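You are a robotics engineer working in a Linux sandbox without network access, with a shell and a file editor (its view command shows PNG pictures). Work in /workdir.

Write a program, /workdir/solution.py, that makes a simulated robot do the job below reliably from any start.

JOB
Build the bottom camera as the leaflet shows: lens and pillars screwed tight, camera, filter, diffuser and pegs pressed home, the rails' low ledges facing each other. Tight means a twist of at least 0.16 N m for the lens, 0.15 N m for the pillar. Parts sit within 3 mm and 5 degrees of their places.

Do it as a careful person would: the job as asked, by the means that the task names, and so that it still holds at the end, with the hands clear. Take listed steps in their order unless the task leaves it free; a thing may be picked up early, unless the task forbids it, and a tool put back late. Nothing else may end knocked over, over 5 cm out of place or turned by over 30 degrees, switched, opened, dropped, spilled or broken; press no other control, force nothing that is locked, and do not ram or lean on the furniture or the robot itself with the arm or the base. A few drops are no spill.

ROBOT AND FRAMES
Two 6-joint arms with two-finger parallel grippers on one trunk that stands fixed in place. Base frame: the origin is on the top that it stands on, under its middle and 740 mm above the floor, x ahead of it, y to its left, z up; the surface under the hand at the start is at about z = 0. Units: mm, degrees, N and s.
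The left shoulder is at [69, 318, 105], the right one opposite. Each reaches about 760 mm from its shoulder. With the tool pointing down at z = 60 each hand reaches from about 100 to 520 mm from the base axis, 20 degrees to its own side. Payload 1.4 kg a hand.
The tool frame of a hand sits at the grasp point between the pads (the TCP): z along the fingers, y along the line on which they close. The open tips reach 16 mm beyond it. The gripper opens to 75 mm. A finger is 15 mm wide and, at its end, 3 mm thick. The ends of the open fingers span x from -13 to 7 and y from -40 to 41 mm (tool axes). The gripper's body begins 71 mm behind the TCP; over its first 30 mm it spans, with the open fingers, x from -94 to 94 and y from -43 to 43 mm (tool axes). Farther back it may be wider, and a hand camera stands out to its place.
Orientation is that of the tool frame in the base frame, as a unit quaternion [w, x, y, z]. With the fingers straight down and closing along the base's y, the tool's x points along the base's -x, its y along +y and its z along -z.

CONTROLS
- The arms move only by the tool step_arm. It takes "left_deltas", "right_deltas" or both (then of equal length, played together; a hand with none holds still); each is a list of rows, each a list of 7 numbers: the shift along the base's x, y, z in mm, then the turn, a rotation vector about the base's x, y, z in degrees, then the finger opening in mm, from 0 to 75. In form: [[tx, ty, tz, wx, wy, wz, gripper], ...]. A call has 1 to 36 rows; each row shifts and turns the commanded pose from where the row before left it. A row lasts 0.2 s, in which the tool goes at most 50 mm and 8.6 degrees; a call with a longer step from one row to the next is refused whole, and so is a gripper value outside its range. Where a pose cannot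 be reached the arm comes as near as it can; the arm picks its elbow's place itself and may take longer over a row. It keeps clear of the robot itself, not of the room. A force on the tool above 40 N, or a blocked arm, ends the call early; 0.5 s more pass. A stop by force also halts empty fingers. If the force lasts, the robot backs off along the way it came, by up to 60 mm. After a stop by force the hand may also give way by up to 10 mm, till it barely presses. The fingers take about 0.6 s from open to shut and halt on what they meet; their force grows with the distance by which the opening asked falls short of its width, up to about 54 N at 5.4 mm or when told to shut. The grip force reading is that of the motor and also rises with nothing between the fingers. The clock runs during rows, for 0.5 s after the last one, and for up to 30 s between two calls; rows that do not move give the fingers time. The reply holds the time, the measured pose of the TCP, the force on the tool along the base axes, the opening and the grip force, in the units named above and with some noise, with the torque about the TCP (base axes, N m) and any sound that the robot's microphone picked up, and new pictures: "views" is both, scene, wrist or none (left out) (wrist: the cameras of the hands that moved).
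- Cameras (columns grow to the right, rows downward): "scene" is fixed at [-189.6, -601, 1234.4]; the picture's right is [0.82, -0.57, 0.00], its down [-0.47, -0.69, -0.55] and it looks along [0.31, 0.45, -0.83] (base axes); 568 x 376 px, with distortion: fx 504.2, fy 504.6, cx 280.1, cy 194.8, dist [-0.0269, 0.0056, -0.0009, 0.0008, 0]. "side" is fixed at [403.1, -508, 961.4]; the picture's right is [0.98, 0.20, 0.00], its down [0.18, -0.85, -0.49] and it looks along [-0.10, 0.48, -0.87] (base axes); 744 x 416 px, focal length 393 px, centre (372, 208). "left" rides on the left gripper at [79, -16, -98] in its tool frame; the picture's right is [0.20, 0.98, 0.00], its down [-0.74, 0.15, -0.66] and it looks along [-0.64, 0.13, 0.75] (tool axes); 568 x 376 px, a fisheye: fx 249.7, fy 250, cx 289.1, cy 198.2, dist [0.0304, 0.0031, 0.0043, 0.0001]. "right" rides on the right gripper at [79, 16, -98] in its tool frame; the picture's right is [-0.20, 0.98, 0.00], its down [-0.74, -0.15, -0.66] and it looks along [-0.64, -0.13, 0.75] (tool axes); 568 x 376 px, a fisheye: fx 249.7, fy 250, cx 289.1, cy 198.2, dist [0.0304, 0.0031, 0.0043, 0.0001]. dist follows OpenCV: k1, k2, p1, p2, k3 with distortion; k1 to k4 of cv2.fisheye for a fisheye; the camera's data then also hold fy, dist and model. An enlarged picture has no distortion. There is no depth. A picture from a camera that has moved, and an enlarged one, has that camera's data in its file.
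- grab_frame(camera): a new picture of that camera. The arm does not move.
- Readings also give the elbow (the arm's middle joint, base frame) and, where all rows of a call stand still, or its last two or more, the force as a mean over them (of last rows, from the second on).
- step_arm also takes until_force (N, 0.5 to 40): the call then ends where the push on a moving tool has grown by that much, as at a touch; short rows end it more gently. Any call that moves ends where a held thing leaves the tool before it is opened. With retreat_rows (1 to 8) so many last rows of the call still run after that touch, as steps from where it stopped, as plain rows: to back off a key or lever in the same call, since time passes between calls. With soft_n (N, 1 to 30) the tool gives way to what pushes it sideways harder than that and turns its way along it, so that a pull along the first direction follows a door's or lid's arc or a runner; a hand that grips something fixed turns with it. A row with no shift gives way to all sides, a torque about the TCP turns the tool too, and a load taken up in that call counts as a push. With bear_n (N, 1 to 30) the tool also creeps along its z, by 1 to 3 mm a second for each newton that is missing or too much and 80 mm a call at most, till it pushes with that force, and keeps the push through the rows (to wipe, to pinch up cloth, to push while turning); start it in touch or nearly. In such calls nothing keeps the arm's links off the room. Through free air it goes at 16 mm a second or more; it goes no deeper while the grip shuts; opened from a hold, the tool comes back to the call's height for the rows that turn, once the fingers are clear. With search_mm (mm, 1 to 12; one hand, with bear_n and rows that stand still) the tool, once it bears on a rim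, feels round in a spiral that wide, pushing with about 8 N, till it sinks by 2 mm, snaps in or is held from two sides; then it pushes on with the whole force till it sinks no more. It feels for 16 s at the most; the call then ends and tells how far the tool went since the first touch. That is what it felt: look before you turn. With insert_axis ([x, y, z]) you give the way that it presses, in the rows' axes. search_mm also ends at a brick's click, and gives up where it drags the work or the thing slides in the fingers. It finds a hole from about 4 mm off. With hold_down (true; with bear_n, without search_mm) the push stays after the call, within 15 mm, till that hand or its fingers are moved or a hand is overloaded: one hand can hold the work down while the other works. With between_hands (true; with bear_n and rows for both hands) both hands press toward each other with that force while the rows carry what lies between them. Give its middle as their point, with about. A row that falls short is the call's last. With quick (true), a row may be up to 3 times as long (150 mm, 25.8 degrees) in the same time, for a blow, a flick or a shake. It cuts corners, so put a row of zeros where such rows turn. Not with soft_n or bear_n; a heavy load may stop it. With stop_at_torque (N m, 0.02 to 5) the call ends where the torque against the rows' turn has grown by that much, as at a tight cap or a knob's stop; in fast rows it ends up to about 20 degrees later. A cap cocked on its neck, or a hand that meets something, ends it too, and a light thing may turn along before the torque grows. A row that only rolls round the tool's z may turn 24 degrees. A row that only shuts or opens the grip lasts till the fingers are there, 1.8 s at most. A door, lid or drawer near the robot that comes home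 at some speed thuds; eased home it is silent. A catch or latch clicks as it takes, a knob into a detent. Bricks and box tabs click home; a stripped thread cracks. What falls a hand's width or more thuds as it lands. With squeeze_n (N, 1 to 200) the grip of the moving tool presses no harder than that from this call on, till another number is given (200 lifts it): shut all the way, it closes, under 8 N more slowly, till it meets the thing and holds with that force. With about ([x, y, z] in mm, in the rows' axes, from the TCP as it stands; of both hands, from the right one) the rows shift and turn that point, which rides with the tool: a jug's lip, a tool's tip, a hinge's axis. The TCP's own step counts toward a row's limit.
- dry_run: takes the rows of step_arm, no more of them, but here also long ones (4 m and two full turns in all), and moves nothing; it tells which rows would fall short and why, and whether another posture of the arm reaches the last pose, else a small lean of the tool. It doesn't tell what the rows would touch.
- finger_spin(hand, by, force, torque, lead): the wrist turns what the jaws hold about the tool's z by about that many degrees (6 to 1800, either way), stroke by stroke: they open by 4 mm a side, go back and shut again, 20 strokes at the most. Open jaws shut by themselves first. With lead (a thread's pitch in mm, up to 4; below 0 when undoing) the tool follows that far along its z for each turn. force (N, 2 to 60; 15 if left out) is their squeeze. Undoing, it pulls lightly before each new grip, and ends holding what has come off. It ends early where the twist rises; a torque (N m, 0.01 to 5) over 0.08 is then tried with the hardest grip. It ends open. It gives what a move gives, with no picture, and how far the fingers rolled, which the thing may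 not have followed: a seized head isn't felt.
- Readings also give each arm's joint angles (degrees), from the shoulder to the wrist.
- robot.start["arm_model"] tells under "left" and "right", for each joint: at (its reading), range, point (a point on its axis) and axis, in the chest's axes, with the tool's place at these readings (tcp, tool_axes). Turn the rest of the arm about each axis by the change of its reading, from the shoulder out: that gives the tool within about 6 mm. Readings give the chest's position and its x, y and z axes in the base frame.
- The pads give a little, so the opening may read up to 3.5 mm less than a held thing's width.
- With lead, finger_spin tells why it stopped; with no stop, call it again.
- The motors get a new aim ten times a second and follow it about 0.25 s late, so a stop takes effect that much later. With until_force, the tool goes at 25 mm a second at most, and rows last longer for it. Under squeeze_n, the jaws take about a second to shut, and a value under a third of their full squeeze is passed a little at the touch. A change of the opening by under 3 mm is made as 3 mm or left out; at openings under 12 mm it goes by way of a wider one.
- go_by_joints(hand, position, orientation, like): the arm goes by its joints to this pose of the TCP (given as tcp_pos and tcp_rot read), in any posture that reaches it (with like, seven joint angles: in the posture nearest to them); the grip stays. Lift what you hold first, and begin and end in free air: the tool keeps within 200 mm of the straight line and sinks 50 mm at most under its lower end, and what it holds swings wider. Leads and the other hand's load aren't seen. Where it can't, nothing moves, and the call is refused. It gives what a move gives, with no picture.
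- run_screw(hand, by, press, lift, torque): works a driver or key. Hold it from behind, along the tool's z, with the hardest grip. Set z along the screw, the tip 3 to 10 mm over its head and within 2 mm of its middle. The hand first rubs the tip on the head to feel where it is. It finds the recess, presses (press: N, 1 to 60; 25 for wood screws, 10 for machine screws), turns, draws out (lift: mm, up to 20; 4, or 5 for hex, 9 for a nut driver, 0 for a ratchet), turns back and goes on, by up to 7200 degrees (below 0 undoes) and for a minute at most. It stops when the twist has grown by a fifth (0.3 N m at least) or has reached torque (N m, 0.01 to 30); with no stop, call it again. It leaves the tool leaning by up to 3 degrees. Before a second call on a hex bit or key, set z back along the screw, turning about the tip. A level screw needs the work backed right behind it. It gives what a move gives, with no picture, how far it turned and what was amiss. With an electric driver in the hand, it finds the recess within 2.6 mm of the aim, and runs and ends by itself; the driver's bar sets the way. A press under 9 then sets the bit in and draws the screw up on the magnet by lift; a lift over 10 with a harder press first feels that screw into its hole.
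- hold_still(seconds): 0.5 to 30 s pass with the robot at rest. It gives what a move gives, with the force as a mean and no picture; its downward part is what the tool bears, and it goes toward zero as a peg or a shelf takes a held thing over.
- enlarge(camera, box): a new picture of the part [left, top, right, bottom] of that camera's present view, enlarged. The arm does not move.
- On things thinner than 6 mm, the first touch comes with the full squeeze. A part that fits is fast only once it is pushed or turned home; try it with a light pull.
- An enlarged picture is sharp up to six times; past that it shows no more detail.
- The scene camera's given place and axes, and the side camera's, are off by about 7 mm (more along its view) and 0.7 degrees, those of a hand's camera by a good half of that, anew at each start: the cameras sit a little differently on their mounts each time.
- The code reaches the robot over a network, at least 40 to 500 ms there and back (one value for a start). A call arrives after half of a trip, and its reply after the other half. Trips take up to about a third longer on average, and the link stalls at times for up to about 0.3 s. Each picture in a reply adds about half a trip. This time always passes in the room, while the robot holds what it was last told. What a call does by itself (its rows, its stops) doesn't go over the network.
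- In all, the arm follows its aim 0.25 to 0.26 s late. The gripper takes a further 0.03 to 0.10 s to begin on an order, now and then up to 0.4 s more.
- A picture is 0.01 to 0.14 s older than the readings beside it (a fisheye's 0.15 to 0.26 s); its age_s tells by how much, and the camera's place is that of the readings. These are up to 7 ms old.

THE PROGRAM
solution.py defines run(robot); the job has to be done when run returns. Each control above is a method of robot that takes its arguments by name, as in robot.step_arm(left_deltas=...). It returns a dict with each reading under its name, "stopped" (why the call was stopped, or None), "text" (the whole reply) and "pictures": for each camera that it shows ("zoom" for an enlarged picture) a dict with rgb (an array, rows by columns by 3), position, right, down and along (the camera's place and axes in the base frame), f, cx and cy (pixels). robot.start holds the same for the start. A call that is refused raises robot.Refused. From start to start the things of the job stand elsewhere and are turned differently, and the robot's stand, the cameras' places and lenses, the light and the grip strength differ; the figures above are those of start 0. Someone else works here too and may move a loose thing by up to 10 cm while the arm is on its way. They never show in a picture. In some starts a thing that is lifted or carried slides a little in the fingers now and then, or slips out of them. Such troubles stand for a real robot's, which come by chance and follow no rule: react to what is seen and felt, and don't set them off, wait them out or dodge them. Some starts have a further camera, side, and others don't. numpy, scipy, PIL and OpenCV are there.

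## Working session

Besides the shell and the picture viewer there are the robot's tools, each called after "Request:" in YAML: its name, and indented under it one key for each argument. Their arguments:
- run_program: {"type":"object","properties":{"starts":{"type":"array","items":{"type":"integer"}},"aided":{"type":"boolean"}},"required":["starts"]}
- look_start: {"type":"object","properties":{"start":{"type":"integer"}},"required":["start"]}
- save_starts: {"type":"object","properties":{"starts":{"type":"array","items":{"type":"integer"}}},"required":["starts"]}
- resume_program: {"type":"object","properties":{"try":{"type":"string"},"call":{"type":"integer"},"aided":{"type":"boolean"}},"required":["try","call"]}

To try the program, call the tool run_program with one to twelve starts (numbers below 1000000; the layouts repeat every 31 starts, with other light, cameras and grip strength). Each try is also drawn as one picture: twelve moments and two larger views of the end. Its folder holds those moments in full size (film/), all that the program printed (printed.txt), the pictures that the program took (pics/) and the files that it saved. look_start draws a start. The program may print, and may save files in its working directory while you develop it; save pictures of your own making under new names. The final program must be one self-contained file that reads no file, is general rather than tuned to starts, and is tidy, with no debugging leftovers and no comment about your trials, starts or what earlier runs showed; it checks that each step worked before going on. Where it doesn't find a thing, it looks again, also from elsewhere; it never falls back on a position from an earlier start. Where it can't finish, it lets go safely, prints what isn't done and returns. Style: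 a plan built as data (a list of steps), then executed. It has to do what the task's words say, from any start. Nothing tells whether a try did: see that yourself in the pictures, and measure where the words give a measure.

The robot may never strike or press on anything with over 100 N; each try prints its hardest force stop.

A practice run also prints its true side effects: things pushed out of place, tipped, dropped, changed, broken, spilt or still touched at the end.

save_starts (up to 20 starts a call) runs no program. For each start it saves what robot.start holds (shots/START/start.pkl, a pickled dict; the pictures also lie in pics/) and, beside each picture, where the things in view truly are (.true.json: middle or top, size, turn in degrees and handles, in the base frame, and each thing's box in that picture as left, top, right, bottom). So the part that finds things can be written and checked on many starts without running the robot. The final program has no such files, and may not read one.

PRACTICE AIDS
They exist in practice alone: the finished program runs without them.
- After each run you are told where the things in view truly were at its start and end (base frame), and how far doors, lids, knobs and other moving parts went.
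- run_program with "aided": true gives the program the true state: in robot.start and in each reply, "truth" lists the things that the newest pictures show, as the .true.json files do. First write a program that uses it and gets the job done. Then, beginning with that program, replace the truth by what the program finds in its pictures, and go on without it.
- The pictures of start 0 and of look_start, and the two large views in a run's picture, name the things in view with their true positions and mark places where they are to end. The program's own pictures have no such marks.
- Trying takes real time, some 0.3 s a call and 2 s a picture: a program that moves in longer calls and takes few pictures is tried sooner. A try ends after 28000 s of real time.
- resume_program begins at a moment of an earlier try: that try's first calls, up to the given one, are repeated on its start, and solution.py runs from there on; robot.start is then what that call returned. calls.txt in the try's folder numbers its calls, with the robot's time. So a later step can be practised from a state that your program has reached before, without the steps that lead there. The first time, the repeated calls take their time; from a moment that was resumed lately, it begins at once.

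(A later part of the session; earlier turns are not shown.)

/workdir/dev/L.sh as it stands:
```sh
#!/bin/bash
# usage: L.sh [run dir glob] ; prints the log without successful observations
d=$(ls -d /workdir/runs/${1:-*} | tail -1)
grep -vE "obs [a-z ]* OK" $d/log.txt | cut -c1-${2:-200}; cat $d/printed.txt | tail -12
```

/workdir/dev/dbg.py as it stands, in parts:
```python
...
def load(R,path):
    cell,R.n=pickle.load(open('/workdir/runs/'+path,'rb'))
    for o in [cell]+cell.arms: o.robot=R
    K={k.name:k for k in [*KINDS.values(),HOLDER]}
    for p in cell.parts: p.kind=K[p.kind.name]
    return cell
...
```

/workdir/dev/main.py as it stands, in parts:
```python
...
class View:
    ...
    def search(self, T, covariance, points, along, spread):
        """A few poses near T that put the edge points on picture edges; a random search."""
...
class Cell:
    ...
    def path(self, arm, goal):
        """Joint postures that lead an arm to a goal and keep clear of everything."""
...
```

```bash
cd /workdir; cp -r dev/src dev/src_039; grep -A30 CRASH runs/039_start33/log.txt | tail -12; dev/L.sh 039_start33 190 | grep -v "miss\|CONFIRM\|obs" | sed -n '3,200p' | grep -vE "STROKE|^\[[0-9 ]+\] +-?[0-9.]+ (lens|pillar)" | cut -c1-180 | head -50
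```

```text
  File "/workdir/dev/main.py", line 2034, in mount
    arm = step.fix(cell, arm, part, step) or arm
          ~~~~~~~~^^^^^^^^^^^^^^^^^^^^^^^
  File "/workdir/dev/main.py", line 1994, in screw
    if not press_top(cell, arm, part):
           ~~~~~~~~~^^^^^^^^^^^^^^^^^
  File "/workdir/dev/main.py", line 1931, in press_top
    height, opening = part.kind.top
    ^^^^^^^^^^^^^^^
ValueError: not enough values to unpack (expected 2, got 0)

[472 1262] FINISHED cpu 407
[105 418] CHECKPOINT c0
[105 418] STEP 0 camera cpu 233 MB 150
[105 418] ROUTE camera [('left', 0, array([323., 243.,  14.,   0.,   0.,  89.]))] 0.5
[130 462]    REL hover [ 0.16  0.72 15.47  0.16 -0.08  0.07] camera [322, 250, 51] yaw 0 tilt 0 z [29, 74]
[133 467]    REL down [ 1.89  0.18  1.24 -0.32 -0.59  0.09] camera [323, 250, 38] yaw 0 tilt 0 z [15, 60]
[134 470]    PUSH 10 [ 2.6  0.4 14.4] [324.3  244.74  46.25] []
[135 471]    PUSH 16 [ 2.1 -0.5 15.8] [324.41 244.87  46.  ] []
[136 473]    TEXT step_arm heard: snap
[136 473]    PUSH 22 [ 2.9 -1.1 19. ] [323.63 245.29  44.63] ['snap']
[141 480]    REL END [-0.18 -0.12  0.04 -0.05  0.42  0.07] camera [323, 250, 37] yaw 0 tilt 0 z [14, 59]
[141 480] CHECKPOINT c1
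[141 480] STEP 1 lens cpu 246 MB 115
[141 480] ROUTE lens [('left', 21, array([ 348., -137.,   17.,   36.,   85.,  -36.])), ('right', 11, array([465., 198.,   0.,  -0.,  -0., -97.])), ('left', 0, array([324., 243.,  5
[233 677]    REL hover [ 2.09 -0.81  9.58  0.09  0.05 -0.  ] lens [322, 249, 90] yaw -111 tilt 2 z [65, 115]
[235 682]    TEXT step_arm heard: pop
[236 682]    REL down [-0.26  0.28  2.15  0.07  2.21 -0.  ] lens [323, 250, 83] yaw -112 tilt 0 z [58, 107]
[238 686]    TEXT step_arm heard: snap
[238 686]    ARC left 0 32
[317 895]    REL END [ -0.57  -0.02   0.08   0.94   0.39 164.99] lens [323, 250, 79] yaw -111 tilt 0 z [55, 103]
[317 895] CHECKPOINT c2
[317 895] STEP 2 filter cpu 326 MB 115
[317 895] ROUTE filter [('left', 1, array([ 323.,  244.,   95.,   -0.,   -1., -105.]))] 3.0
[340 939]    REL hover [ 0.55  0.11 12.72  0.12  0.1  -0.08] filter [324, 250, 113] yaw 95 tilt 1 z [107, 120]
[343 944]    REL down [-0.12  0.25  1.56 -0.08 -0.06 -0.22] filter [323, 250, 103] yaw 95 tilt 1 z [96, 109]
[344 948]    PUSH 10 [ 1.   0.5 14.1] [320.05 243.38 113.71] []
[345 949]    TEXT step_arm heard: snap
[345 949]    PUSH 16 [-0.7  0.1 17.9] [319.77 243.2  112.58] ['snap']
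[350 956]    REL END [  0.17  -0.2    0.61  -0.88   0.77 120.  ] filter [323, 250, 101] yaw 95 tilt 0 z [95, 107]
[350 956] CHECKPOINT c3
[350 956] STEP 3 pillar cpu 342 MB 115
[350 956] ROUTE pillar [('left', 12, array([154.,  92.,   0.,   0.,   0.,  95.])), ('left', 0, array([270., 317.,  14.,   0.,  -0.,  89.]))] 10.0
[364 998]    TEXT step_arm the left forearm leant on something, up to 9 N
[366 1002]    TEXT step_arm the left forearm leant on something, up to 18 N | heard: pop
[368 1006]    TEXT step_arm the left forearm leant on something, up to 9 N
[370 1010]    TEXT step_arm the left forearm leant on something, up to 8 N
[394 1059]    REL hover [-0.17  0.96 18.29 -0.03  0.28  0.05] pillar [268, 322, 79] yaw 138 tilt 0 z [32, 126]
[397 1064]    REL down [0.88 1.01 4.23 0.4  0.22 0.2 ] pillar [269, 322, 66] yaw 138 tilt 0 z [19, 112]
[399 1068]    ARC left 0 33
[472 1262] CRASH Traceback (most recent call last):
  File "/workdir/dev/dbg.py", line 112, in go
    try: main.run(R)
         ~~~~~~~~^^^
  File "/workdir/dev/main.py", line 2115, in run
    mounted.append(carry_out(cell, step, mounted))
                   ~~~~~~~~~^^^^^^^^^^^^^^^^^^^^^
  File "/workdir/dev/dbg.py", line 110, in carry_out
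    p=co0(cell,step,done); cell.mounted=[cell.parts.index(q) for q in done+[p]]; save(cell,R,'c%d'%(i+1)); return p
  File "/workdir/dev/main.py", line 2074, in carry_out
    mount(cell, step, part, support)
    ~~~~~^^^^^^^^^^^^^^^^^^^^^^^^^^^
```

```bash
cd /workdir; dev/L.sh 039_start13 200 | awk '/STEP 0/{f=1} f' | grep -v "obs" | head -42
```

```text
[119 466] STEP 0 camera cpu 259 MB 150
[119 466] ROUTE camera [('left', 5, array([ 250., -216.,   14.,   -0.,    0.,  -63.]))] 4.7
[122 477]       miss [-3.34  2.11 12.34 -0.08  0.3  -0.04] sag [0. 0. 0. 0. 0. 0.]
[124 480]       miss [-1.63  0.79  1.89 -0.29  0.35 -0.32] sag [-0.19  0.04 -0.39  0.64  0.39 -0.3 ]
[124 480]       miss [-10.46   5.05  30.26  -0.29   0.35  -0.32] sag [-0.19  0.04 -0.39  0.64  0.39 -0.3 ]
[126 484]       miss [-0.71 -0.4   1.75  0.02  0.02  0.11] sag [-0.17 -0.19 -0.36  0.75  0.31 -0.23]
[132 494]       miss [-2.89 -0.5  16.98 -0.17  0.21 -0.45] sag [0. 0. 0. 0. 0. 0.]
[134 499]       miss [-1.32  0.02 -4.98  0.69  0.2  -0.03] sag [-0.14  0.62 -0.39  0.39 -0.19 -0.18]
[136 504]       miss [-0.58  0.24 -3.2   0.39  0.3   0.26] sag [-0.18  0.8  -0.37  0.44 -0.25 -0.09]
[138 508]       miss [-0.71 -0.33 -0.74  0.26  0.   -0.14] sag [-0.19  0.9  -0.41  0.43 -0.34 -0.15]
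[138 508]    REL hover [-0.03 -0.81 14.76  0.11  0.23 -0.14] camera [257, -215, 51] yaw -63 tilt 1 z [28, 74]
[141 516]    REL down [ 0.44 -0.52  1.3  -0.13 -0.11 -0.28] camera [257, -215, 38] yaw -63 tilt 1 z [15, 61]
[142 522]    PUSH 10 [ 1.2 -1.9 10.5] [ 248.6  -212.51   43.47] []
[143 524]    PUSH 16 [-1.1  2.9 13.1] [ 247.5  -210.25   41.5 ] []
[144 527]    TEXT step_arm heard: snap
[144 527]    PUSH 22 [-2.4  4.5 16.1] [ 246.29 -210.18   38.95] ['snap']
[146 532]    TEXT step_arm left hand out of reach, approached as far as the arm can: row 1 (row 1: the arm can't take that pose from this posture; short by 0.0 mm and 4.0 degrees)
[148 534]    TEXT step_arm stopped in row 2 (left hand): the force on the tool passed its limit at 40 N (the readings are from after the stop); the commanded pose is now the measured one
[148 534] TROUBLE the arm was stopped: stopped in row 2 (left hand): the force on the tool passed its limit at 40 N (the readings are from after the stop); the commanded pose is now the measured one
[165 569]       miss [ 0.9   0.32 11.34  0.19  0.23  0.25] sag [0. 0. 0. 0. 0. 0.]
[167 572]       miss [ 2.47  2.01 -0.4   0.24 -0.2  -0.03] sag [-0.03  0.03 -0.   -0.24  0.03 -0.1 ]
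[167 572]       miss [ 2.54  1.9  30.6   0.24 -0.2  -0.03] sag [-0.03  0.03 -0.   -0.24  0.03 -0.1 ]
[169 577]       miss [ 1.23  0.17 -1.3   0.05  0.1   0.  ] sag [ 0.07  0.09  0.05 -0.27 -0.05  0.02]
[171 581]    PUSH 10 [ 3.7  2.9 11.3] [ 248.17 -216.46   42.77] []
[172 582]    PUSH 16 [ 0.9  1.2 11.9] [ 248.17 -216.36   42.67] []
[173 584]    PUSH 22 [ 0.1  2.4 16.8] [ 247.99 -216.26   42.37] []
[174 586]    PUSH 27 [ 1.4  1.  21. ] [ 248.11 -216.17   42.06] []
[175 587]    PUSH 31 [-0.3  1.1 23.8] [ 246.86 -216.81   39.8 ] []
[176 589]    PUSH 34 [ 1.5  0.6 24.7] [ 245.89 -217.62   38.7 ] []
[181 597]       miss [ 0.21 -1.5   3.48 -0.15  0.1  -0.06] sag [ 0.07  0.09  0.05 -0.27 -0.05  0.02]
[183 600]       miss [ 0.92 -0.82  0.15 -0.06  0.1   0.14] sag [ 0.14  0.06  0.05 -0.16 -0.03  0.11]
[185 605]    PUSH 10 [ 1.  -0.1 14.2] [ 248.6  -214.18   74.39] []
[186 607]    PUSH 16 [-0.5  0.7 20.5] [ 249.04 -215.2    73.99] []
[187 608]    PUSH 22 [-2.7 -0.2 17.8] [ 248.69 -215.54   72.12] []
[188 609]    PUSH 27 [-0.2 -0.5 19.7] [ 248.09 -214.03   73.88] []
[189 611]    PUSH 31 [-0.7  1.3 22.9] [ 247.75 -215.97   71.23] []
[190 612]    PUSH 34 [ 0.4  1.3 23.5] [ 246.96 -216.38   70.31] []
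[192 617] TROUBLE the camera doesn't snap home
[207 637]       miss [ 1.2  -0.15 10.95 -0.29  0.31  0.01] sag [0. 0. 0. 0. 0. 0.]
[209 640]       miss [-0.32  0.06 -2.15  0.11  0.13 -0.06] sag [-0.02  0.11  0.22 -0.27 -0.11 -0.1 ]
[209 640]       miss [ 2.8   1.51 28.55  0.11  0.13 -0.06] sag [-0.02  0.11  0.22 -0.27 -0.11 -0.1 ]
[211 644]       miss [-0.1  -0.82 -0.79 -0.13  0.07 -0.07] sag [-0.    0.15  0.21 -0.24 -0.08 -0.11]
```

```bash
cd /workdir; sed -n '/^14[3-9] /p' runs/039_start13/texts.txt | cut -c1-420; python - <<'E'
import sys; sys.path.insert(0,'/workdir/dev')
from dbg import *
c,n=pickle.load(open('/workdir/runs/039_start13/c0.pkl','rb'))
print(c.arms[0].linkage.low,c.arms[0].linkage.high,c.arms[0].offsets.value)
E
dev/L.sh 039_start14 170 | awk '/STEP 1 /{f=1} f' | grep -v "obs\|miss" | head -90 | awk 'NR<14 || /TEXT|TROUBLE|REL|STEP|PUSH|ARC/ || NR%6==0' | head -60
```

```text
143 step_arm {'left_deltas': (9, [-4.6, 22.0, -21.2, 6.5, 1.2, 0.3])} [] ('l', [71.2, 47.6, 0.0, 56.8, 44.3, 93.7, 6.4], [-1.1, 2.9, 13.1], [-0.09, -0.03, -0.01], 43.4)
144 step_arm {'left_deltas': (10, [-8.1, 24.3, -25.2, 6.4, 2.1, -1.2])} ['heard: snap'] ('l', [71.2, 48.2, 0.0, 56.1, 45.0, 93.5, 6.3], [-2.4, 4.5, 16.1], [-0.77, -0.16, 0.08], 43.4)
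145 step_arm {'left_deltas': (15, [24.2, -67.0, 83.5, -18.6, -6.6, 0.1])} [] ('l', [71.1, 47.8, 0.0, 55.9, 44.5, 93.9, 6.2], [-2.2, 3.8, 1.1], [-0.55, -0.23, 0.07], 43.4)
146 step_arm {'left_deltas': (3, [0.0, 0.0, 0.0, 0.0, -0.0, -0.0]), 'squeeze_n': 200} ["left hand out of reach, approached as far as the arm can: row 1 (row 1: the arm can't take that pose from this posture; short by 0.0 mm and 4.0 degrees)"] ('l', [71.2, 47.7, 0.0, 55.8, 44.4, 93.9, 6.3], [0.3, -1.5, -0.7], [0.0, 0.0, -0.04], 56.6)
147 step_arm {'left_deltas': (3, [0.0, 0.0, 0.0, -0.0, -0.0, -0.0]), 'squeeze_n': 200} [] ('l', [71.2, 47.7, 0.0, 55.8, 44.4, 93.9, 6.3], [0.3, -1.4, 0.1], [-0.01, 0.03, 0.0], 56.6)
148 step_arm {'left_deltas': (10, [-0.4, 14.9, 52.4, -0.5, -1.1, 0.2])} ['stopped in row 2 (left hand): the force on the tool passed its limit at 40 N (the readings are from after the stop); the commanded pose is now the measured one'] ('l', [71.1, 47.1, 0.0, 58.1, 42.6, 94.0, 6.3], [-2.4, 5.4, -1.8], [-0.02, -0.03, 0.03], 56.6)
149 step_arm {'left_deltas': (2, [2.5, 10.2, -5.9, 2.6, 0.1, 0.1])} [] ('l', [71.0, 47.1, 0.0, 57.8, 44.3, 94.0, 6.2], [-1.5, 2.1, -0.7], [-0.07, 0.02, 0.04], 56.6)
[-173.01  -28.   -161.22  -11.77  -88.   -118.  ] [147.99 178.    11.78 164.23  88.   118.  ] [ 0.   -0.29 -0.47 -2.21 -0.56 -0.79]
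[143 558] STEP 1 lens cpu 287 MB 113
[143 558] ROUTE lens [('right', 18, array([ 343., -202.,   17.,  122.,   11., -122.])), ('right', 23, array([ 221., -294.,    0.,    0.,    0.,  123.])), ('right', 1, arr
[204 701]    REL hover [-0.01  0.38  9.27  0.14 -0.02  0.19] lens [371, -58, 88] yaw -53 tilt 2 z [63, 113]
[207 707]    REL down [-0.61  0.26  3.24  0.09  1.2   0.02] lens [371, -58, 83] yaw -54 tilt 0 z [59, 107]
[209 712]    ARC right 0 32
[222 741] TROUBLE the hand doesn't get to where it is sent
[243 783]    TEXT step_arm heard: pop
[244 785]    TEXT step_arm heard: snap
[244 785]    ARC right 10 30
[252 802]     1440 lens [371, -58, 82] yaw -54 tilt 0 z [58, 106] camera [371, -58, 37] yaw 179 tilt 0 z [14, 59]
[254 814]    STROKE 29 0.09 [-3.1 -1.7  0. ] ['pop', 'snap']
[262 832]     1222.5 lens [371, -58, 82] yaw 89 tilt 0 z [58, 106] camera [371, -58, 37] yaw 179 tilt 0 z [14, 59]
[264 844]    STROKE 29 0.09 [-2.3 -1.4 -0.4] ['pop', 'snap']
[298 934]     570.0 lens [371, -58, 81] yaw 160 tilt 0 z [57, 105] camera [371, -58, 37] yaw 179 tilt 0 z [14, 59]
[324 1011]     -15.0 lens [371, -58, 79] yaw -45 tilt 0 z [55, 103] camera [371, -58, 37] yaw 179 tilt 0 z [14, 59]
[331 1026]    REL END [ 0.79  0.5  -0.11  0.64 -0.99  0.01] lens [371, -58, 79] yaw -53 tilt 0 z [55, 103]
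[331 1026] STEP 2 filter cpu 379 MB 115
[353 1081]    REL hover [ 0.68 -0.28 13.1   0.03 -0.1   0.41] filter [372, -58, 113] yaw -113 tilt 3 z [106, 120]
[356 1088]    REL down [-0.37 -0.47  1.    0.52  2.45 -0.19] filter [371, -58, 103] yaw -114 tilt 1 z [96, 109]
[357 1093]    PUSH 10 [-2.  -0.2 11.8] [364.68 -71.5  111.05] []
[358 1095]    PUSH 16 [-3.4 -0.3 15.9] [363.74 -72.36 109.74] []
[359 1098]    TEXT step_arm heard: snap
[359 1098]    PUSH 22 [ 0.8  2.2 19.2] [361.03 -73.74 106.05] ['snap']
[360 1101]    TEXT step_arm heard: pop
[368 1119]    PUSH 10 [1.3 2.1 7.5] [363.56 -71.99 121.42] []
[369 1122]    PUSH 16 [-0.1 -0.8 13.8] [361.42 -71.59 119.56] []
[370 1124]    PUSH 22 [ 0.3  1.8 19.1] [360.71 -74.14 116.88] []
[371 1126]    PUSH 27 [-0.3  1.  19. ] [360.11 -74.51 114.29] []
[372 1128]    PUSH 31 [ 2.3  2.4 23.3] [359.61 -74.54 112.24] []
[373 1130]    PUSH 34 [ 1.   2.2 26.3] [359.61 -74.46 111.55] []
[375 1138] TROUBLE the filter doesn't snap home
[396 1180]    PUSH 10 [-1.6 -1.8  5.9] [366.86 -68.97 111.28] []
[397 1182]    PUSH 16 [-3.3 -3.5 10.8] [366.98 -68.86 110.12] []
[398 1184]    PUSH 22 [-0.2 -1.7 16.2] [366.97 -68.57 109.92] []
[399 1186]    PUSH 27 [ 1.6 -0.7 20.5] [366.87 -68.38 109.03] []
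[400 1188]    PUSH 31 [ 0.3 -1.7 23.9] [365.81 -68.89 107.08] []
[401 1189]    PUSH 34 [ 0.6 -0.1 25.6] [366.5  -71.49 106.55] []
[414 1217]    PUSH 10 [ 3.3  1.6 10.1] [367.43 -68.41 121.72] []
[415 1218]    PUSH 16 [-2.4 -3.8  6. ] [366.39 -68.4  121.03] []
[416 1221]    PUSH 22 [-1.9 -3.  15.5] [366.72 -67.69 119.48] []
[417 1223]    PUSH 27 [-1.  -2.  18.2] [368.02 -69.6  119.21] []
[418 1224]    PUSH 31 [ 2.6  0.  24.4] [365.62 -68.79 117.36] []
[419 1226]    PUSH 34 [ 1.   1.5 25.6] [366.81 -70.69 117.01] []
[421 1232] TROUBLE the filter doesn't snap home
[442 1273]    PUSH 10 [1.9 3.9 8.9] [364.3  -69.75 110.74] []
[443 1274]    PUSH 16 [-1.   0.9  9.4] [363.99 -70.37 109.87] []
[444 1277]    PUSH 22 [-0.1  0.6 14.8] [362.39 -70.7  108.85] []
[445 1279]    PUSH 27 [-0.9  0.2 19.6] [362.07 -71.04 107.8 ] []
[446 1281]    PUSH 31 [-1.   0.7 22.9] [360.75 -71.91 104.01] []
[447 1282]    PUSH 34 [-1.3  1.4 24.2] [360.85 -71.87 101.37] []
[456 1303]    PUSH 10 [-2.5 -1.8  5.2] [364.03 -68.84 121.83] []
[457 1305]    PUSH 16 [0.2 0.7 9.9] [364.02 -68.95 121.54] []
[458 1307]    PUSH 22 [ 0.9  1.3 16.2] [363.5  -70.08 120.49] []
[459 1309]    PUSH 27 [ 0.5  0.4 20.4] [362.2  -70.32 119.13] []
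[460 1311]    PUSH 31 [-0.2  0.1 23. ] [361.09 -71.26 116.99] []
[461 1312]    PUSH 34 [ 0.6  1.  25.3] [361.08 -71.35 113.58] []
[463 1319] TROUBLE the filter doesn't snap home
[484 1360]    PUSH 10 [2.1 0.5 9.5] [370.61 -72.84 111.39] []
[485 1362]    PUSH 16 [-3.5 -1.8  9.5] [369.29 -73.35 110.41] []
[486 1364]    PUSH 22 [-1.6  0.2 15.9] [370.93 -75.15 109.55] []
```

```bash
cd /workdir; cat > dev/snaps.py <<'E'
import re,glob,sys
for d in sorted(glob.glob('/workdir/runs/'+sys.argv[1])):
    out=[]; step=None; last=''
    for l in open(d+'/log.txt'):
        m=re.search(r'STEP (\d+) (\w+)',l)
        if m: step=m[2][:3]
        m=re.search(r"PUSH (\d+) \[(.*?)\] \[.*?\] \['snap",l)
        if m: out.append(f"{step}{m[1]}/{float(m[2].split()[2]):.0f}")
        if 'TEXT' in l and re.search('pop|leant|crack',l): out.append('<%s %s %s>'%(step,l[1:].split()[0],'pop' if 'pop' in l else 'leant'))
    print(d.split('start')[1],' '.join(out))
E
python dev/snaps.py '039_*'; sed -n '/^3\(59\|6[0-2]\) /p' runs/039_start14/texts.txt | cut -c1-300;  dev/L.sh 039_start14 170 | grep -E "^\[2(0[89]|1[0-9]|2[0-2]) " | grep -v STROKE | head -20
```

```text
0 cam22/20 <len 324 pop> fil22/20 dif22/17 peg22/14 peg22/14 peg16/13 peg22/16
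10 cam31/22 <len 313 pop> fil27/20 dif16/12 peg22/14 peg22/14 peg27/15 peg22/12
12 cam16/17 <len 191 pop> <len 249 pop> fil27/18 dif27/21 peg22/14 peg22/15 peg16/10 peg16/11
13 cam22/16
14 cam22/19 <len 243 pop> fil22/19 <fil 360 pop>
15 cam27/23 <len 245 pop> <len 251 pop> fil27/20 <fil 283 pop> dif16/12 peg22/13 peg22/13 peg22/13 peg22/14
33 cam22/19 <len 235 pop> fil16/18 <pil 364 leant> <pil 366 pop> <pil 368 leant> <pil 370 leant>
34 cam22/20 <len 299 pop> <len 353 pop> fil27/18
37 cam22/14 <len 237 pop> fil22/19 dif16/14 peg22/16 peg10/9 peg22/11 peg22/14
4 cam16/19 <len 208 pop> <len 257 pop> fil22/17 dif27/17 peg22/12 peg22/11 peg22/13
40 cam27/20 <len 287 pop> <len 364 pop> fil27/19
8 cam22/18 <len 203 pop> fil22/20
359 step_arm {'right_deltas': (9, [-24.2, -17.7, -14.6, -3.6, 5.1, 0.1])} ['heard: snap'] ('r', [38.7, 5.6, 0.0, 104.7, 38.5, 92.8, 10.2], [0.8, 2.2, 19.2], [-0.11, -0.17, 0.0], 36.7)
360 step_arm {'right_deltas': (11, [50.4, 37.3, 53.8, 11.1, -15.0, 0.1])} ['heard: pop'] ('r', [38.7, 4.7, 0.0, 105.0, 37.2, 92.9, 10.0], [2.0, 2.4, 6.1], [-0.1, 0.04, 0.01], 36.7)
361 step_arm {'right_deltas': (3, [0.0, 0.0, 0.0, 0.0, -0.0, -0.0]), 'squeeze_n': 200} [] ('r', [38.7, 4.7, 0.0, 105.5, 38.7, 92.9, 10.0], [-1.1, 1.1, 1.7], [0.02, -0.03, 0.04], 50.7)
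362 step_arm {'right_deltas': (8, [4.6, 1.7, 42.8, 1.6, -2.6, -0.0])} [] ('r', [38.4, 4.3, 0.0, 101.1, 43.6, 92.9, 9.7], [-0.7, 0.9, -2.7], [0.1, -0.06, -0.02], 50.7)
[209 712]    ARC right 0 32
[214 723]       miss [19.2  17.33 10.45  3.99 -4.53  0.13] sag [0. 0. 0. 0. 0. 0.]
[217 730]       miss [ 9.44  2.55  1.22  1.72 -1.93 -0.09] sag [0. 0. 0. 0. 0. 0.]
[219 735]       miss [ 7.95  4.74  0.63  1.32 -1.7   0.09] sag [ 0.03 -0.18 -0.05 -1.61  0.03  0.09]
[222 741]       miss [ 5.87  3.85 -0.42  1.25 -1.24  0.05] sag [0. 0. 0. 0. 0. 0.]
[222 741] TROUBLE the hand doesn't get to where it is sent
```

```bash
cd /workdir; ls; ls dev dev/src; wc -l dev/src/*; cat dev/L.sh; ls runs | tail -20
```

```text
__pycache__
dev
lay.py
mont.py
pics
runs
shots
solution.py
start0
dev:
L.sh
__pycache__
build.py
cal2.py
cal3.py
cal4.py
cal5.py
cal6.py
calan.py
cases.pkl
dbg.py
e1.py
e2.py
ed.py
ex.py
exp25.py
exp28.py
fing.py
fing2.py
geo.py
kin.py
main.py
mv.py
p1.txt
plot.py
ref.pkl
shp.py
snaps.py
src
src_031
src_035
src_036
src_039
sub.py
sv.py
sv2.py
sv3.py
t1.py
t10.py
t11.py
t12.py
t13.py
t14.py
t15.py
t2.py
t3.py
t4.py
t5.py
t6.py
t7.py
t8.py
t9.py
vis.py

dev/src:
1_geo.py
2_shape.py
3_vision.py
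4_arm.py
5_parts.py
6_world.py
70_route.py
75_find.py
8_hand.py
90_mount.py
    93 dev/src/1_geo.py
   326 dev/src/2_shape.py
   238 dev/src/3_vision.py
   263 dev/src/4_arm.py
   148 dev/src/5_parts.py
   276 dev/src/6_world.py
    91 dev/src/70_route.py
   300 dev/src/75_find.py
    97 dev/src/8_hand.py
   289 dev/src/90_mount.py
  2121 total
#!/bin/bash
# usage: L.sh [run dir glob] ; prints the log without successful observations
d=$(ls -d /workdir/runs/${1:-*} | tail -1)
grep -vE "obs [a-z ]* OK" $d/log.txt | cut -c1-${2:-200}; cat $d/printed.txt | tail -12
036_start0
036_start10
036_start2
036_start4
036_start6
036_start8
038_start10
038_start6
039_start0
039_start10
039_start12
039_start13
039_start14
039_start15
039_start33
039_start34
039_start37
039_start4
039_start40
039_start8
```

```bash
cd /workdir/dev; cat src/90_mount*
```

```text
# ---------------------------------------------------------------- mounting

@dataclass(eq=False)
class Step:
    """One part's place in the assembly, and how it is fixed there."""
    kind: Kind
    on: Kind            # what carries it
    place: np.ndarray   # its final pose on that
    free: float         # from this height above its place on, it touches nothing
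    seat: float = 0     # at this height it rests before it is fixed
    fix: object = None
    thread: float = 0   # degrees from the start of its thread to the end
    squeezes: tuple = ()    # grips to run it down, and to tighten it: one that slips past tight
    leeway: tuple = skews(0)    # how far from straight it may be put on

    def place_for(self, part, support):
        """Of the places that look the same, the one that a part is turned least from."""
        places = self.place @ part.kind.turns
        return places[(inv(support.pose @ places) @ part.pose)[:, 0, 0].argmax()]

    def misfit(self, part, support):
        """How far a part is from its place: to the side, above it, and by the turn."""
        T = inv(support.pose @ self.place_for(part, support)) @ part.pose
        return norm(T[:2, 3]), T[2, 3], lean(T) if part.kind.symmetry == ROUND else norm(twist(T)[3:])

    def is_seated(self, part, support, skew=0):
        aside, above, angle = self.misfit(part, support)
        return aside < 4 and -3 < above < self.seat + 2.5 and angle < 4 + skew

    def note_seated(self, part, support):
        part.reset(raised(self.place_for(part, support), self.seat), (0.4, 0.4, 0.5, 0.4, 0.4, 0.5), support)


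# Where a part is tried, in the tool's x and y, if it doesn't go into its seat.
ASIDES = 2.5 * np.array([(0, 0), (0, 0), (1, 0), (-1, 0), (0, 1), (0, -1), *CORNERS, (2, 0), (-2, 0)])
STROKE_STEP = 7.5
STROKE_TURNS = turned(EZ, -np.arange(0, 720, STROKE_STEP))
LOOSE, TIGHT = 0.13, 0.29   # twists read at the wrist, whose own friction adds about 0.08 N m


def see_assembly(cell, arm, part):
    """Looks at a mounted part, or else at what is under it; seeks the base if none of them shows."""
    while not cell.look(arm, part):
        if not part.parent:
            locate(cell, part)
            raise Trouble("the base was not where it had been")
        part = part.parent


def lower_in(cell, arm, step, support):
    """Lowers the held part into its seat; where it doesn't sink, tries a little to the side."""
    part = arm.held
    turn = easiest_turn(cell, arm, part, arm.grasp, support.pose @ step.place, step.leeway)
    place = step.place @ turn

    def target(height, aside=(0, 0)):
        T = raised(support.pose @ place, height) @ inv(part.value)
        return pose(aside[0] * np.cross(EZ, T[:3, 1]) + aside[1] * T[:3, 1]) @ T

    cell.travel(arm, arm.solve(target(step.free + 18)))
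    see_assembly(cell, arm, support)
    see(cell, arm, part, support)
    for aside in ASIDES:
        home_in(cell, arm, lambda: target(step.free + 6, aside), part.value[:3, 3], [part, support], 0.8)
        cell.robot.rel(part, support.pose @ place, 'hover')
        arm.glide(target(step.seat, aside), 3, rest=0)
        arm.glide(target(step.seat, aside), 3, push=part.kind.weight + 3)
        part.loosen((0.7, 0.2, 0.7, 0.5, 1, 0.5))
        see(cell, arm, part, support)
        cell.robot.rel(part, support.pose @ place, 'down')
        if step.is_seated(part, support, lean(turn)):
            step.note_seated(part, support)
            arm.held = None
            return
        arm.glide(raised(arm.pose, 6), 4)
    raise Trouble(f"the {part.kind.name} doesn't go into its seat")


def ease_open(arm):
    """Lets go of a fixed part without ever pulling at it; a light pull undoes a press fit."""
    arm.follow([arm.angles], 8, rest=0, push=3)
    arm.set_grip(arm.grasp.width + PLAY)


def bear_down(arm):
    """Pushes ever harder until a snap is heard, and tells whether it was."""
    arm.heard.clear()
    posture = arm.angles.copy()
    for force in (10, 16, 22, 27, 31, 34):
        arm.follow([posture], 5, push=force)
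        arm.robot.p('   PUSH', force, arm.reading('force'), arm.pose[:3, 3], arm.heard)
        if "snap" in arm.heard:
            break
    return arm.heard[-1:] == ["snap"]


def press_top(cell, arm, part):
    """Presses on a part with the fingertips; the open hand is round the part before and after."""
    height, opening = part.kind.top
    around = inv(part.pose) @ arm.pose
    tips = around.copy()
    tips[:3, 3] = height * EZ - tips[:3, :3] @ (1, 0, 14)
    arm.glide(raised(part.pose @ pose((0, 0, tips[2, 3] - around[2, 3])) @ around, 10), 8)
    arm.set_grip(opening)
    see(cell, arm, part)
    home_in(cell, arm, lambda: raised(part.pose @ tips, 7), 14 * EZ, [part], 1.2, rise=6, tries=4)
    arm.glide(part.pose @ tips, 3)
    snapped = bear_down(arm)
    arm.glide(raised(arm.pose, 8), 6)
    arm.set_grip(arm.grasp.width + PLAY)
    return snapped


def press(cell, arm, part, step):
    snapped = bear_down(arm)
    ease_open(arm)
    if not (snapped and arm.heard[-1] == "snap" or press_top(cell, arm, part)):
        raise Trouble(f"the {part.kind.name} doesn't snap home")
    part.nudge(np.r_[-step.seat * EZ, 0, 0, 0])


def arcs(cell, arm, part, grasp):
    """The unbroken runs of clockwise turns through which a hand can keep a grasp, with their worth."""
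    angles = arm.solve(part.pose @ STROKE_TURNS @ grasp.tool)
    slack = arm.linkage.slack(angles)
    near, far = arm.gaps(np.nan_to_num(angles), cell.obstacles(arm, [part], alone=True), grasp.width + PLAY)
    for worth, good in ((1, (slack > 5) & (near > 3) & (far > 8)), (0.6, (slack > 3) & (near > 2) & (far > 3))):
        for run in np.split(np.arange(len(good)), np.flatnonzero(np.diff(good)) + 1):
            if good[run[0]] and len(run) > 2:
                yield worth * (len(run) - 1) * (1 if grasp.mounts else 0.6) * 0.8 ** grasp.cost, run


def sweep(arm, part, start, end, **options):
    """Takes the hand round a part's axis, from one of the STROKE_TURNS to another."""
    turns = STROKE_TURNS[np.linspace(start, end, abs(end - start) + 1).round().astype(int)]
    arm.follow(arm.solve(part.pose @ turns @ arm.grasp.tool), 45, **options)


def screw(cell, arm, part, step):
    """Turns a part home, stroke by stroke, with a grip that slips once it is tight."""
    ease_open(arm)
    choices = [(worth * (1 + 0.15 * (hand is arm) + 0.1 * (grasp is arm.grasp)), hand, grasp, arc)
               for hand in cell.arms for grasp in part.kind.grasps if lean(grasp.tool) > 115
               for worth, arc in arcs(cell, hand, part, grasp)]
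    if not choices:
        raise Trouble(f"the {part.kind.name} can't be turned")
    _, hand, grasp, arc = max(choices, key=lambda choice: choice[0])
    cell.robot.p('   ARC', hand.side, round(180 - lean(grasp.tool)), len(arc))
    first, middle, (light, firm), to_go = arc[0], arc[len(arc) // 2], step.squeezes, step.thread
    if hand is arm and grasp is arm.grasp:
        at = arc[norm(arm.solve(part.pose @ STROKE_TURNS[arc] @ grasp.tool) - arm.angles, axis=1).argmin()]
    else:
        draw_back(arm)
        hand.heard, arm, at = arm.heard, hand, middle
        approach(cell, arm, part, grasp, STROKE_TURNS[at])
    felt = 0
    while to_go > -700:
        testing = to_go <= 0 or felt > TIGHT
        if testing and arm.heard[-1:] == ["pop"]:
            sweep(arm, part, at, middle)
            at = middle
            if not press_top(cell, arm, part):
                raise Trouble(f"what carries the {part.kind.name} has come loose")
            arm.glide(part.pose @ STROKE_TURNS[at] @ grasp.tool, 6)
        start = max(first, middle - 4) if testing else first
        sweep(arm, part, at, start, rest=1)
        see(cell, arm, part, part.parent)
        home_in(cell, arm, lambda: part.pose @ STROKE_TURNS[start] @ grasp.tool, 8 * EZ,
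                [part, part.parent], 1.5, rise=5, tries=3)
        cell.robot.p('   ', to_go, cell.robot.tr(part), cell.robot.tr(part.parent))
        at = min(arc[-1], start + (8 if testing else max(int(to_go / STROKE_STEP) + 2, 8)))
        shut(arm, part, grasp, firm if testing else light)
        sweep(arm, part, start, at, rest=3, push=8 if testing else 4, gently=True)
        felt = arm.reading("wrist_torque")[2]
        arm.robot.p('   STROKE', at - start, felt, arm.reading('force'), arm.heard[-2:])
        ease_open(arm)
        to_go -= (at - start) * STROKE_STEP
        if (testing or to_go <= 0) and felt > TIGHT and arm.heard[-1:] != ["pop"]:
            part.value[2, 3] = step.place[2, 3]
            return arm
        if testing and felt > LOOSE:
            firm = min(1.2 * firm, 55)
        part.value[2, 3] = step.place[2, 3] + step.seat * max(0, to_go / step.thread)
        part.loosen((0, 0, 0.5, 0, 0, 0))
    raise Trouble(f"the {part.kind.name} doesn't get tight")


def mount(cell, step, part, support):
    """Brings a part to its seat, or takes hold of it there, fixes it, and looks at the result."""
    if part.parent not in cell.arms and step.is_seated(part, support):
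        if part.parent is not support:
            step.note_seated(part, support)
        if not step.fix:
            return
        arm, grasp, _ = route(cell, part, part.pose)[-1]
        approach(cell, arm, part, grasp, easiest_turn(cell, arm, part, grasp, part.pose))
        shut(arm, part, grasp)
    else:
        arm = fetch(cell, part, support.pose @ step.place, step.leeway)
        lower_in(cell, arm, step, support)
    if step.fix:
        arm = step.fix(cell, arm, part, step) or arm
    draw_back(arm)
    part.loosen((1, 1, 1.5, 1, 1, 1))
    see(cell, arm, part, support)
    cell.robot.rel(part, support.pose @ step.place, 'END')
    aside, above, angle = step.misfit(part, support)
    if np.hypot(aside, above) > 3 or angle > 4:
        raise Trouble(f"the {part.kind.name} doesn't sit in its place")


def recover(cell):
    """Brings the hands into free air after a trouble; a hand keeps what it still holds."""
    for arm in cell.arms:
        if arm.grasp:
            arm.grasp.cost += 0.7
        if arm.held and arm.set_grip(0) < arm.grasp.width - 6:
            part, arm.held = arm.held, None
            part.reset(pose(part.middle * (1, 1, 0)) @ part.kind.rests[0], resting(1, 1))
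        if arm.grasp and arm.pose[2, 3] < 200:
            if arm.held:
                arm.glide(raised(arm.pose, 15))
            else:
                ease_open(arm)
                draw_back(arm)
        arm.grasp = arm.held and arm.grasp
        arm.renew_aim()


def carry_out(cell, step, mounted):
    """Does one step with a part that is not yet mounted, and tries again after a trouble."""
    support = next(part for part in cell.parts if part.kind is step.on)
    part = min((part for part in cell.parts if part.kind is step.kind and part not in mounted),
               key=lambda part: min(hold_costs(arm, part.kind, part.kind.grasps, part.pose,
                                               cell.obstacles(arm, [part], alone=True)).min() for arm in cell.arms))
    for attempt in range(ATTEMPTS):
        try:
            if attempt:
                recover(cell)
                if not isinstance(part.parent, Arm):
                    locate(cell, part)
            mount(cell, step, part, support)
            return part
        except (Trouble, cell.robot.Refused) as trouble:
            print(f"{step.kind.name}: {trouble}")
            cell.robot.p('TROUBLE', trouble)
    raise Trouble(f"giving up on the {step.kind.name}")


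def let_go(cell):
    """Sets down what a hand still holds, and takes both hands clear of the work."""
    for arm in cell.arms:
        places = stopovers(cell, arm.held, cell.obstacles(arm), 60, also=[pose()]) if arm.held else []
        for T in places:
            with suppress(Trouble):
                if arm.held:
                    set_down(cell, arm, T)
        cell.park(arm)


# ---------------------------------------------------------------- the job

ATTEMPTS = 8
STOCK = {PLATE: 1, FULL_HOLDER: 1, LIGHT: 1, DIFFUSER: 1, RAIL: 2, CAMERA: 1, FILTER: 1, LENS: 1, PILLAR: 4}
PLAN = [
    Step(CAMERA, BASE, pose((0, 0, 14)), 9.5, 1.2, press),
    Step(LENS, CAMERA, pose((0, 0, 41)), 4, 3.3, screw, 1440, (9, 25)),
    Step(FILTER, LENS, pose((0, 0, 40)), 8, 1.2, press),
    *(Step(PILLAR, BASE, pose((72 * a, 54 * b, 14)), 12, 5, screw, 1440, (32, 32)) for a, b in CORNERS),
    Step(PLATE, BASE, pose((0, 0, 94)), 13),
    Step(LIGHT, PLATE, pose((0, 0, 6)), 10),
    Step(DIFFUSER, LIGHT, pose((0, 0, 22)), 6, 1.2, press),
    *(Step(PEG, PLATE, pose((64 * a, 28 * b, -2)), 8, 4.5, press) for a, b in CORNERS),
    *(Step(RAIL, PLATE, turned(EZ, side) @ pose((0, 28, 56)), 9, leeway=RAIL.skews) for side in (0, 180)),
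]


def run(robot):
    cell, mounted = Cell(robot), []
    try:
        survey(cell, STOCK)
        for step in PLAN:
            mounted.append(carry_out(cell, step, mounted))
    except (Trouble, robot.Refused) as trouble:
        print(f"Stopped: {trouble}. Not mounted:", ", ".join(step.kind.name for step in PLAN[len(mounted):]))
        with suppress(Trouble, robot.Refused):
            recover(cell)
    with suppress(Trouble, robot.Refused):
        let_go(cell)
```

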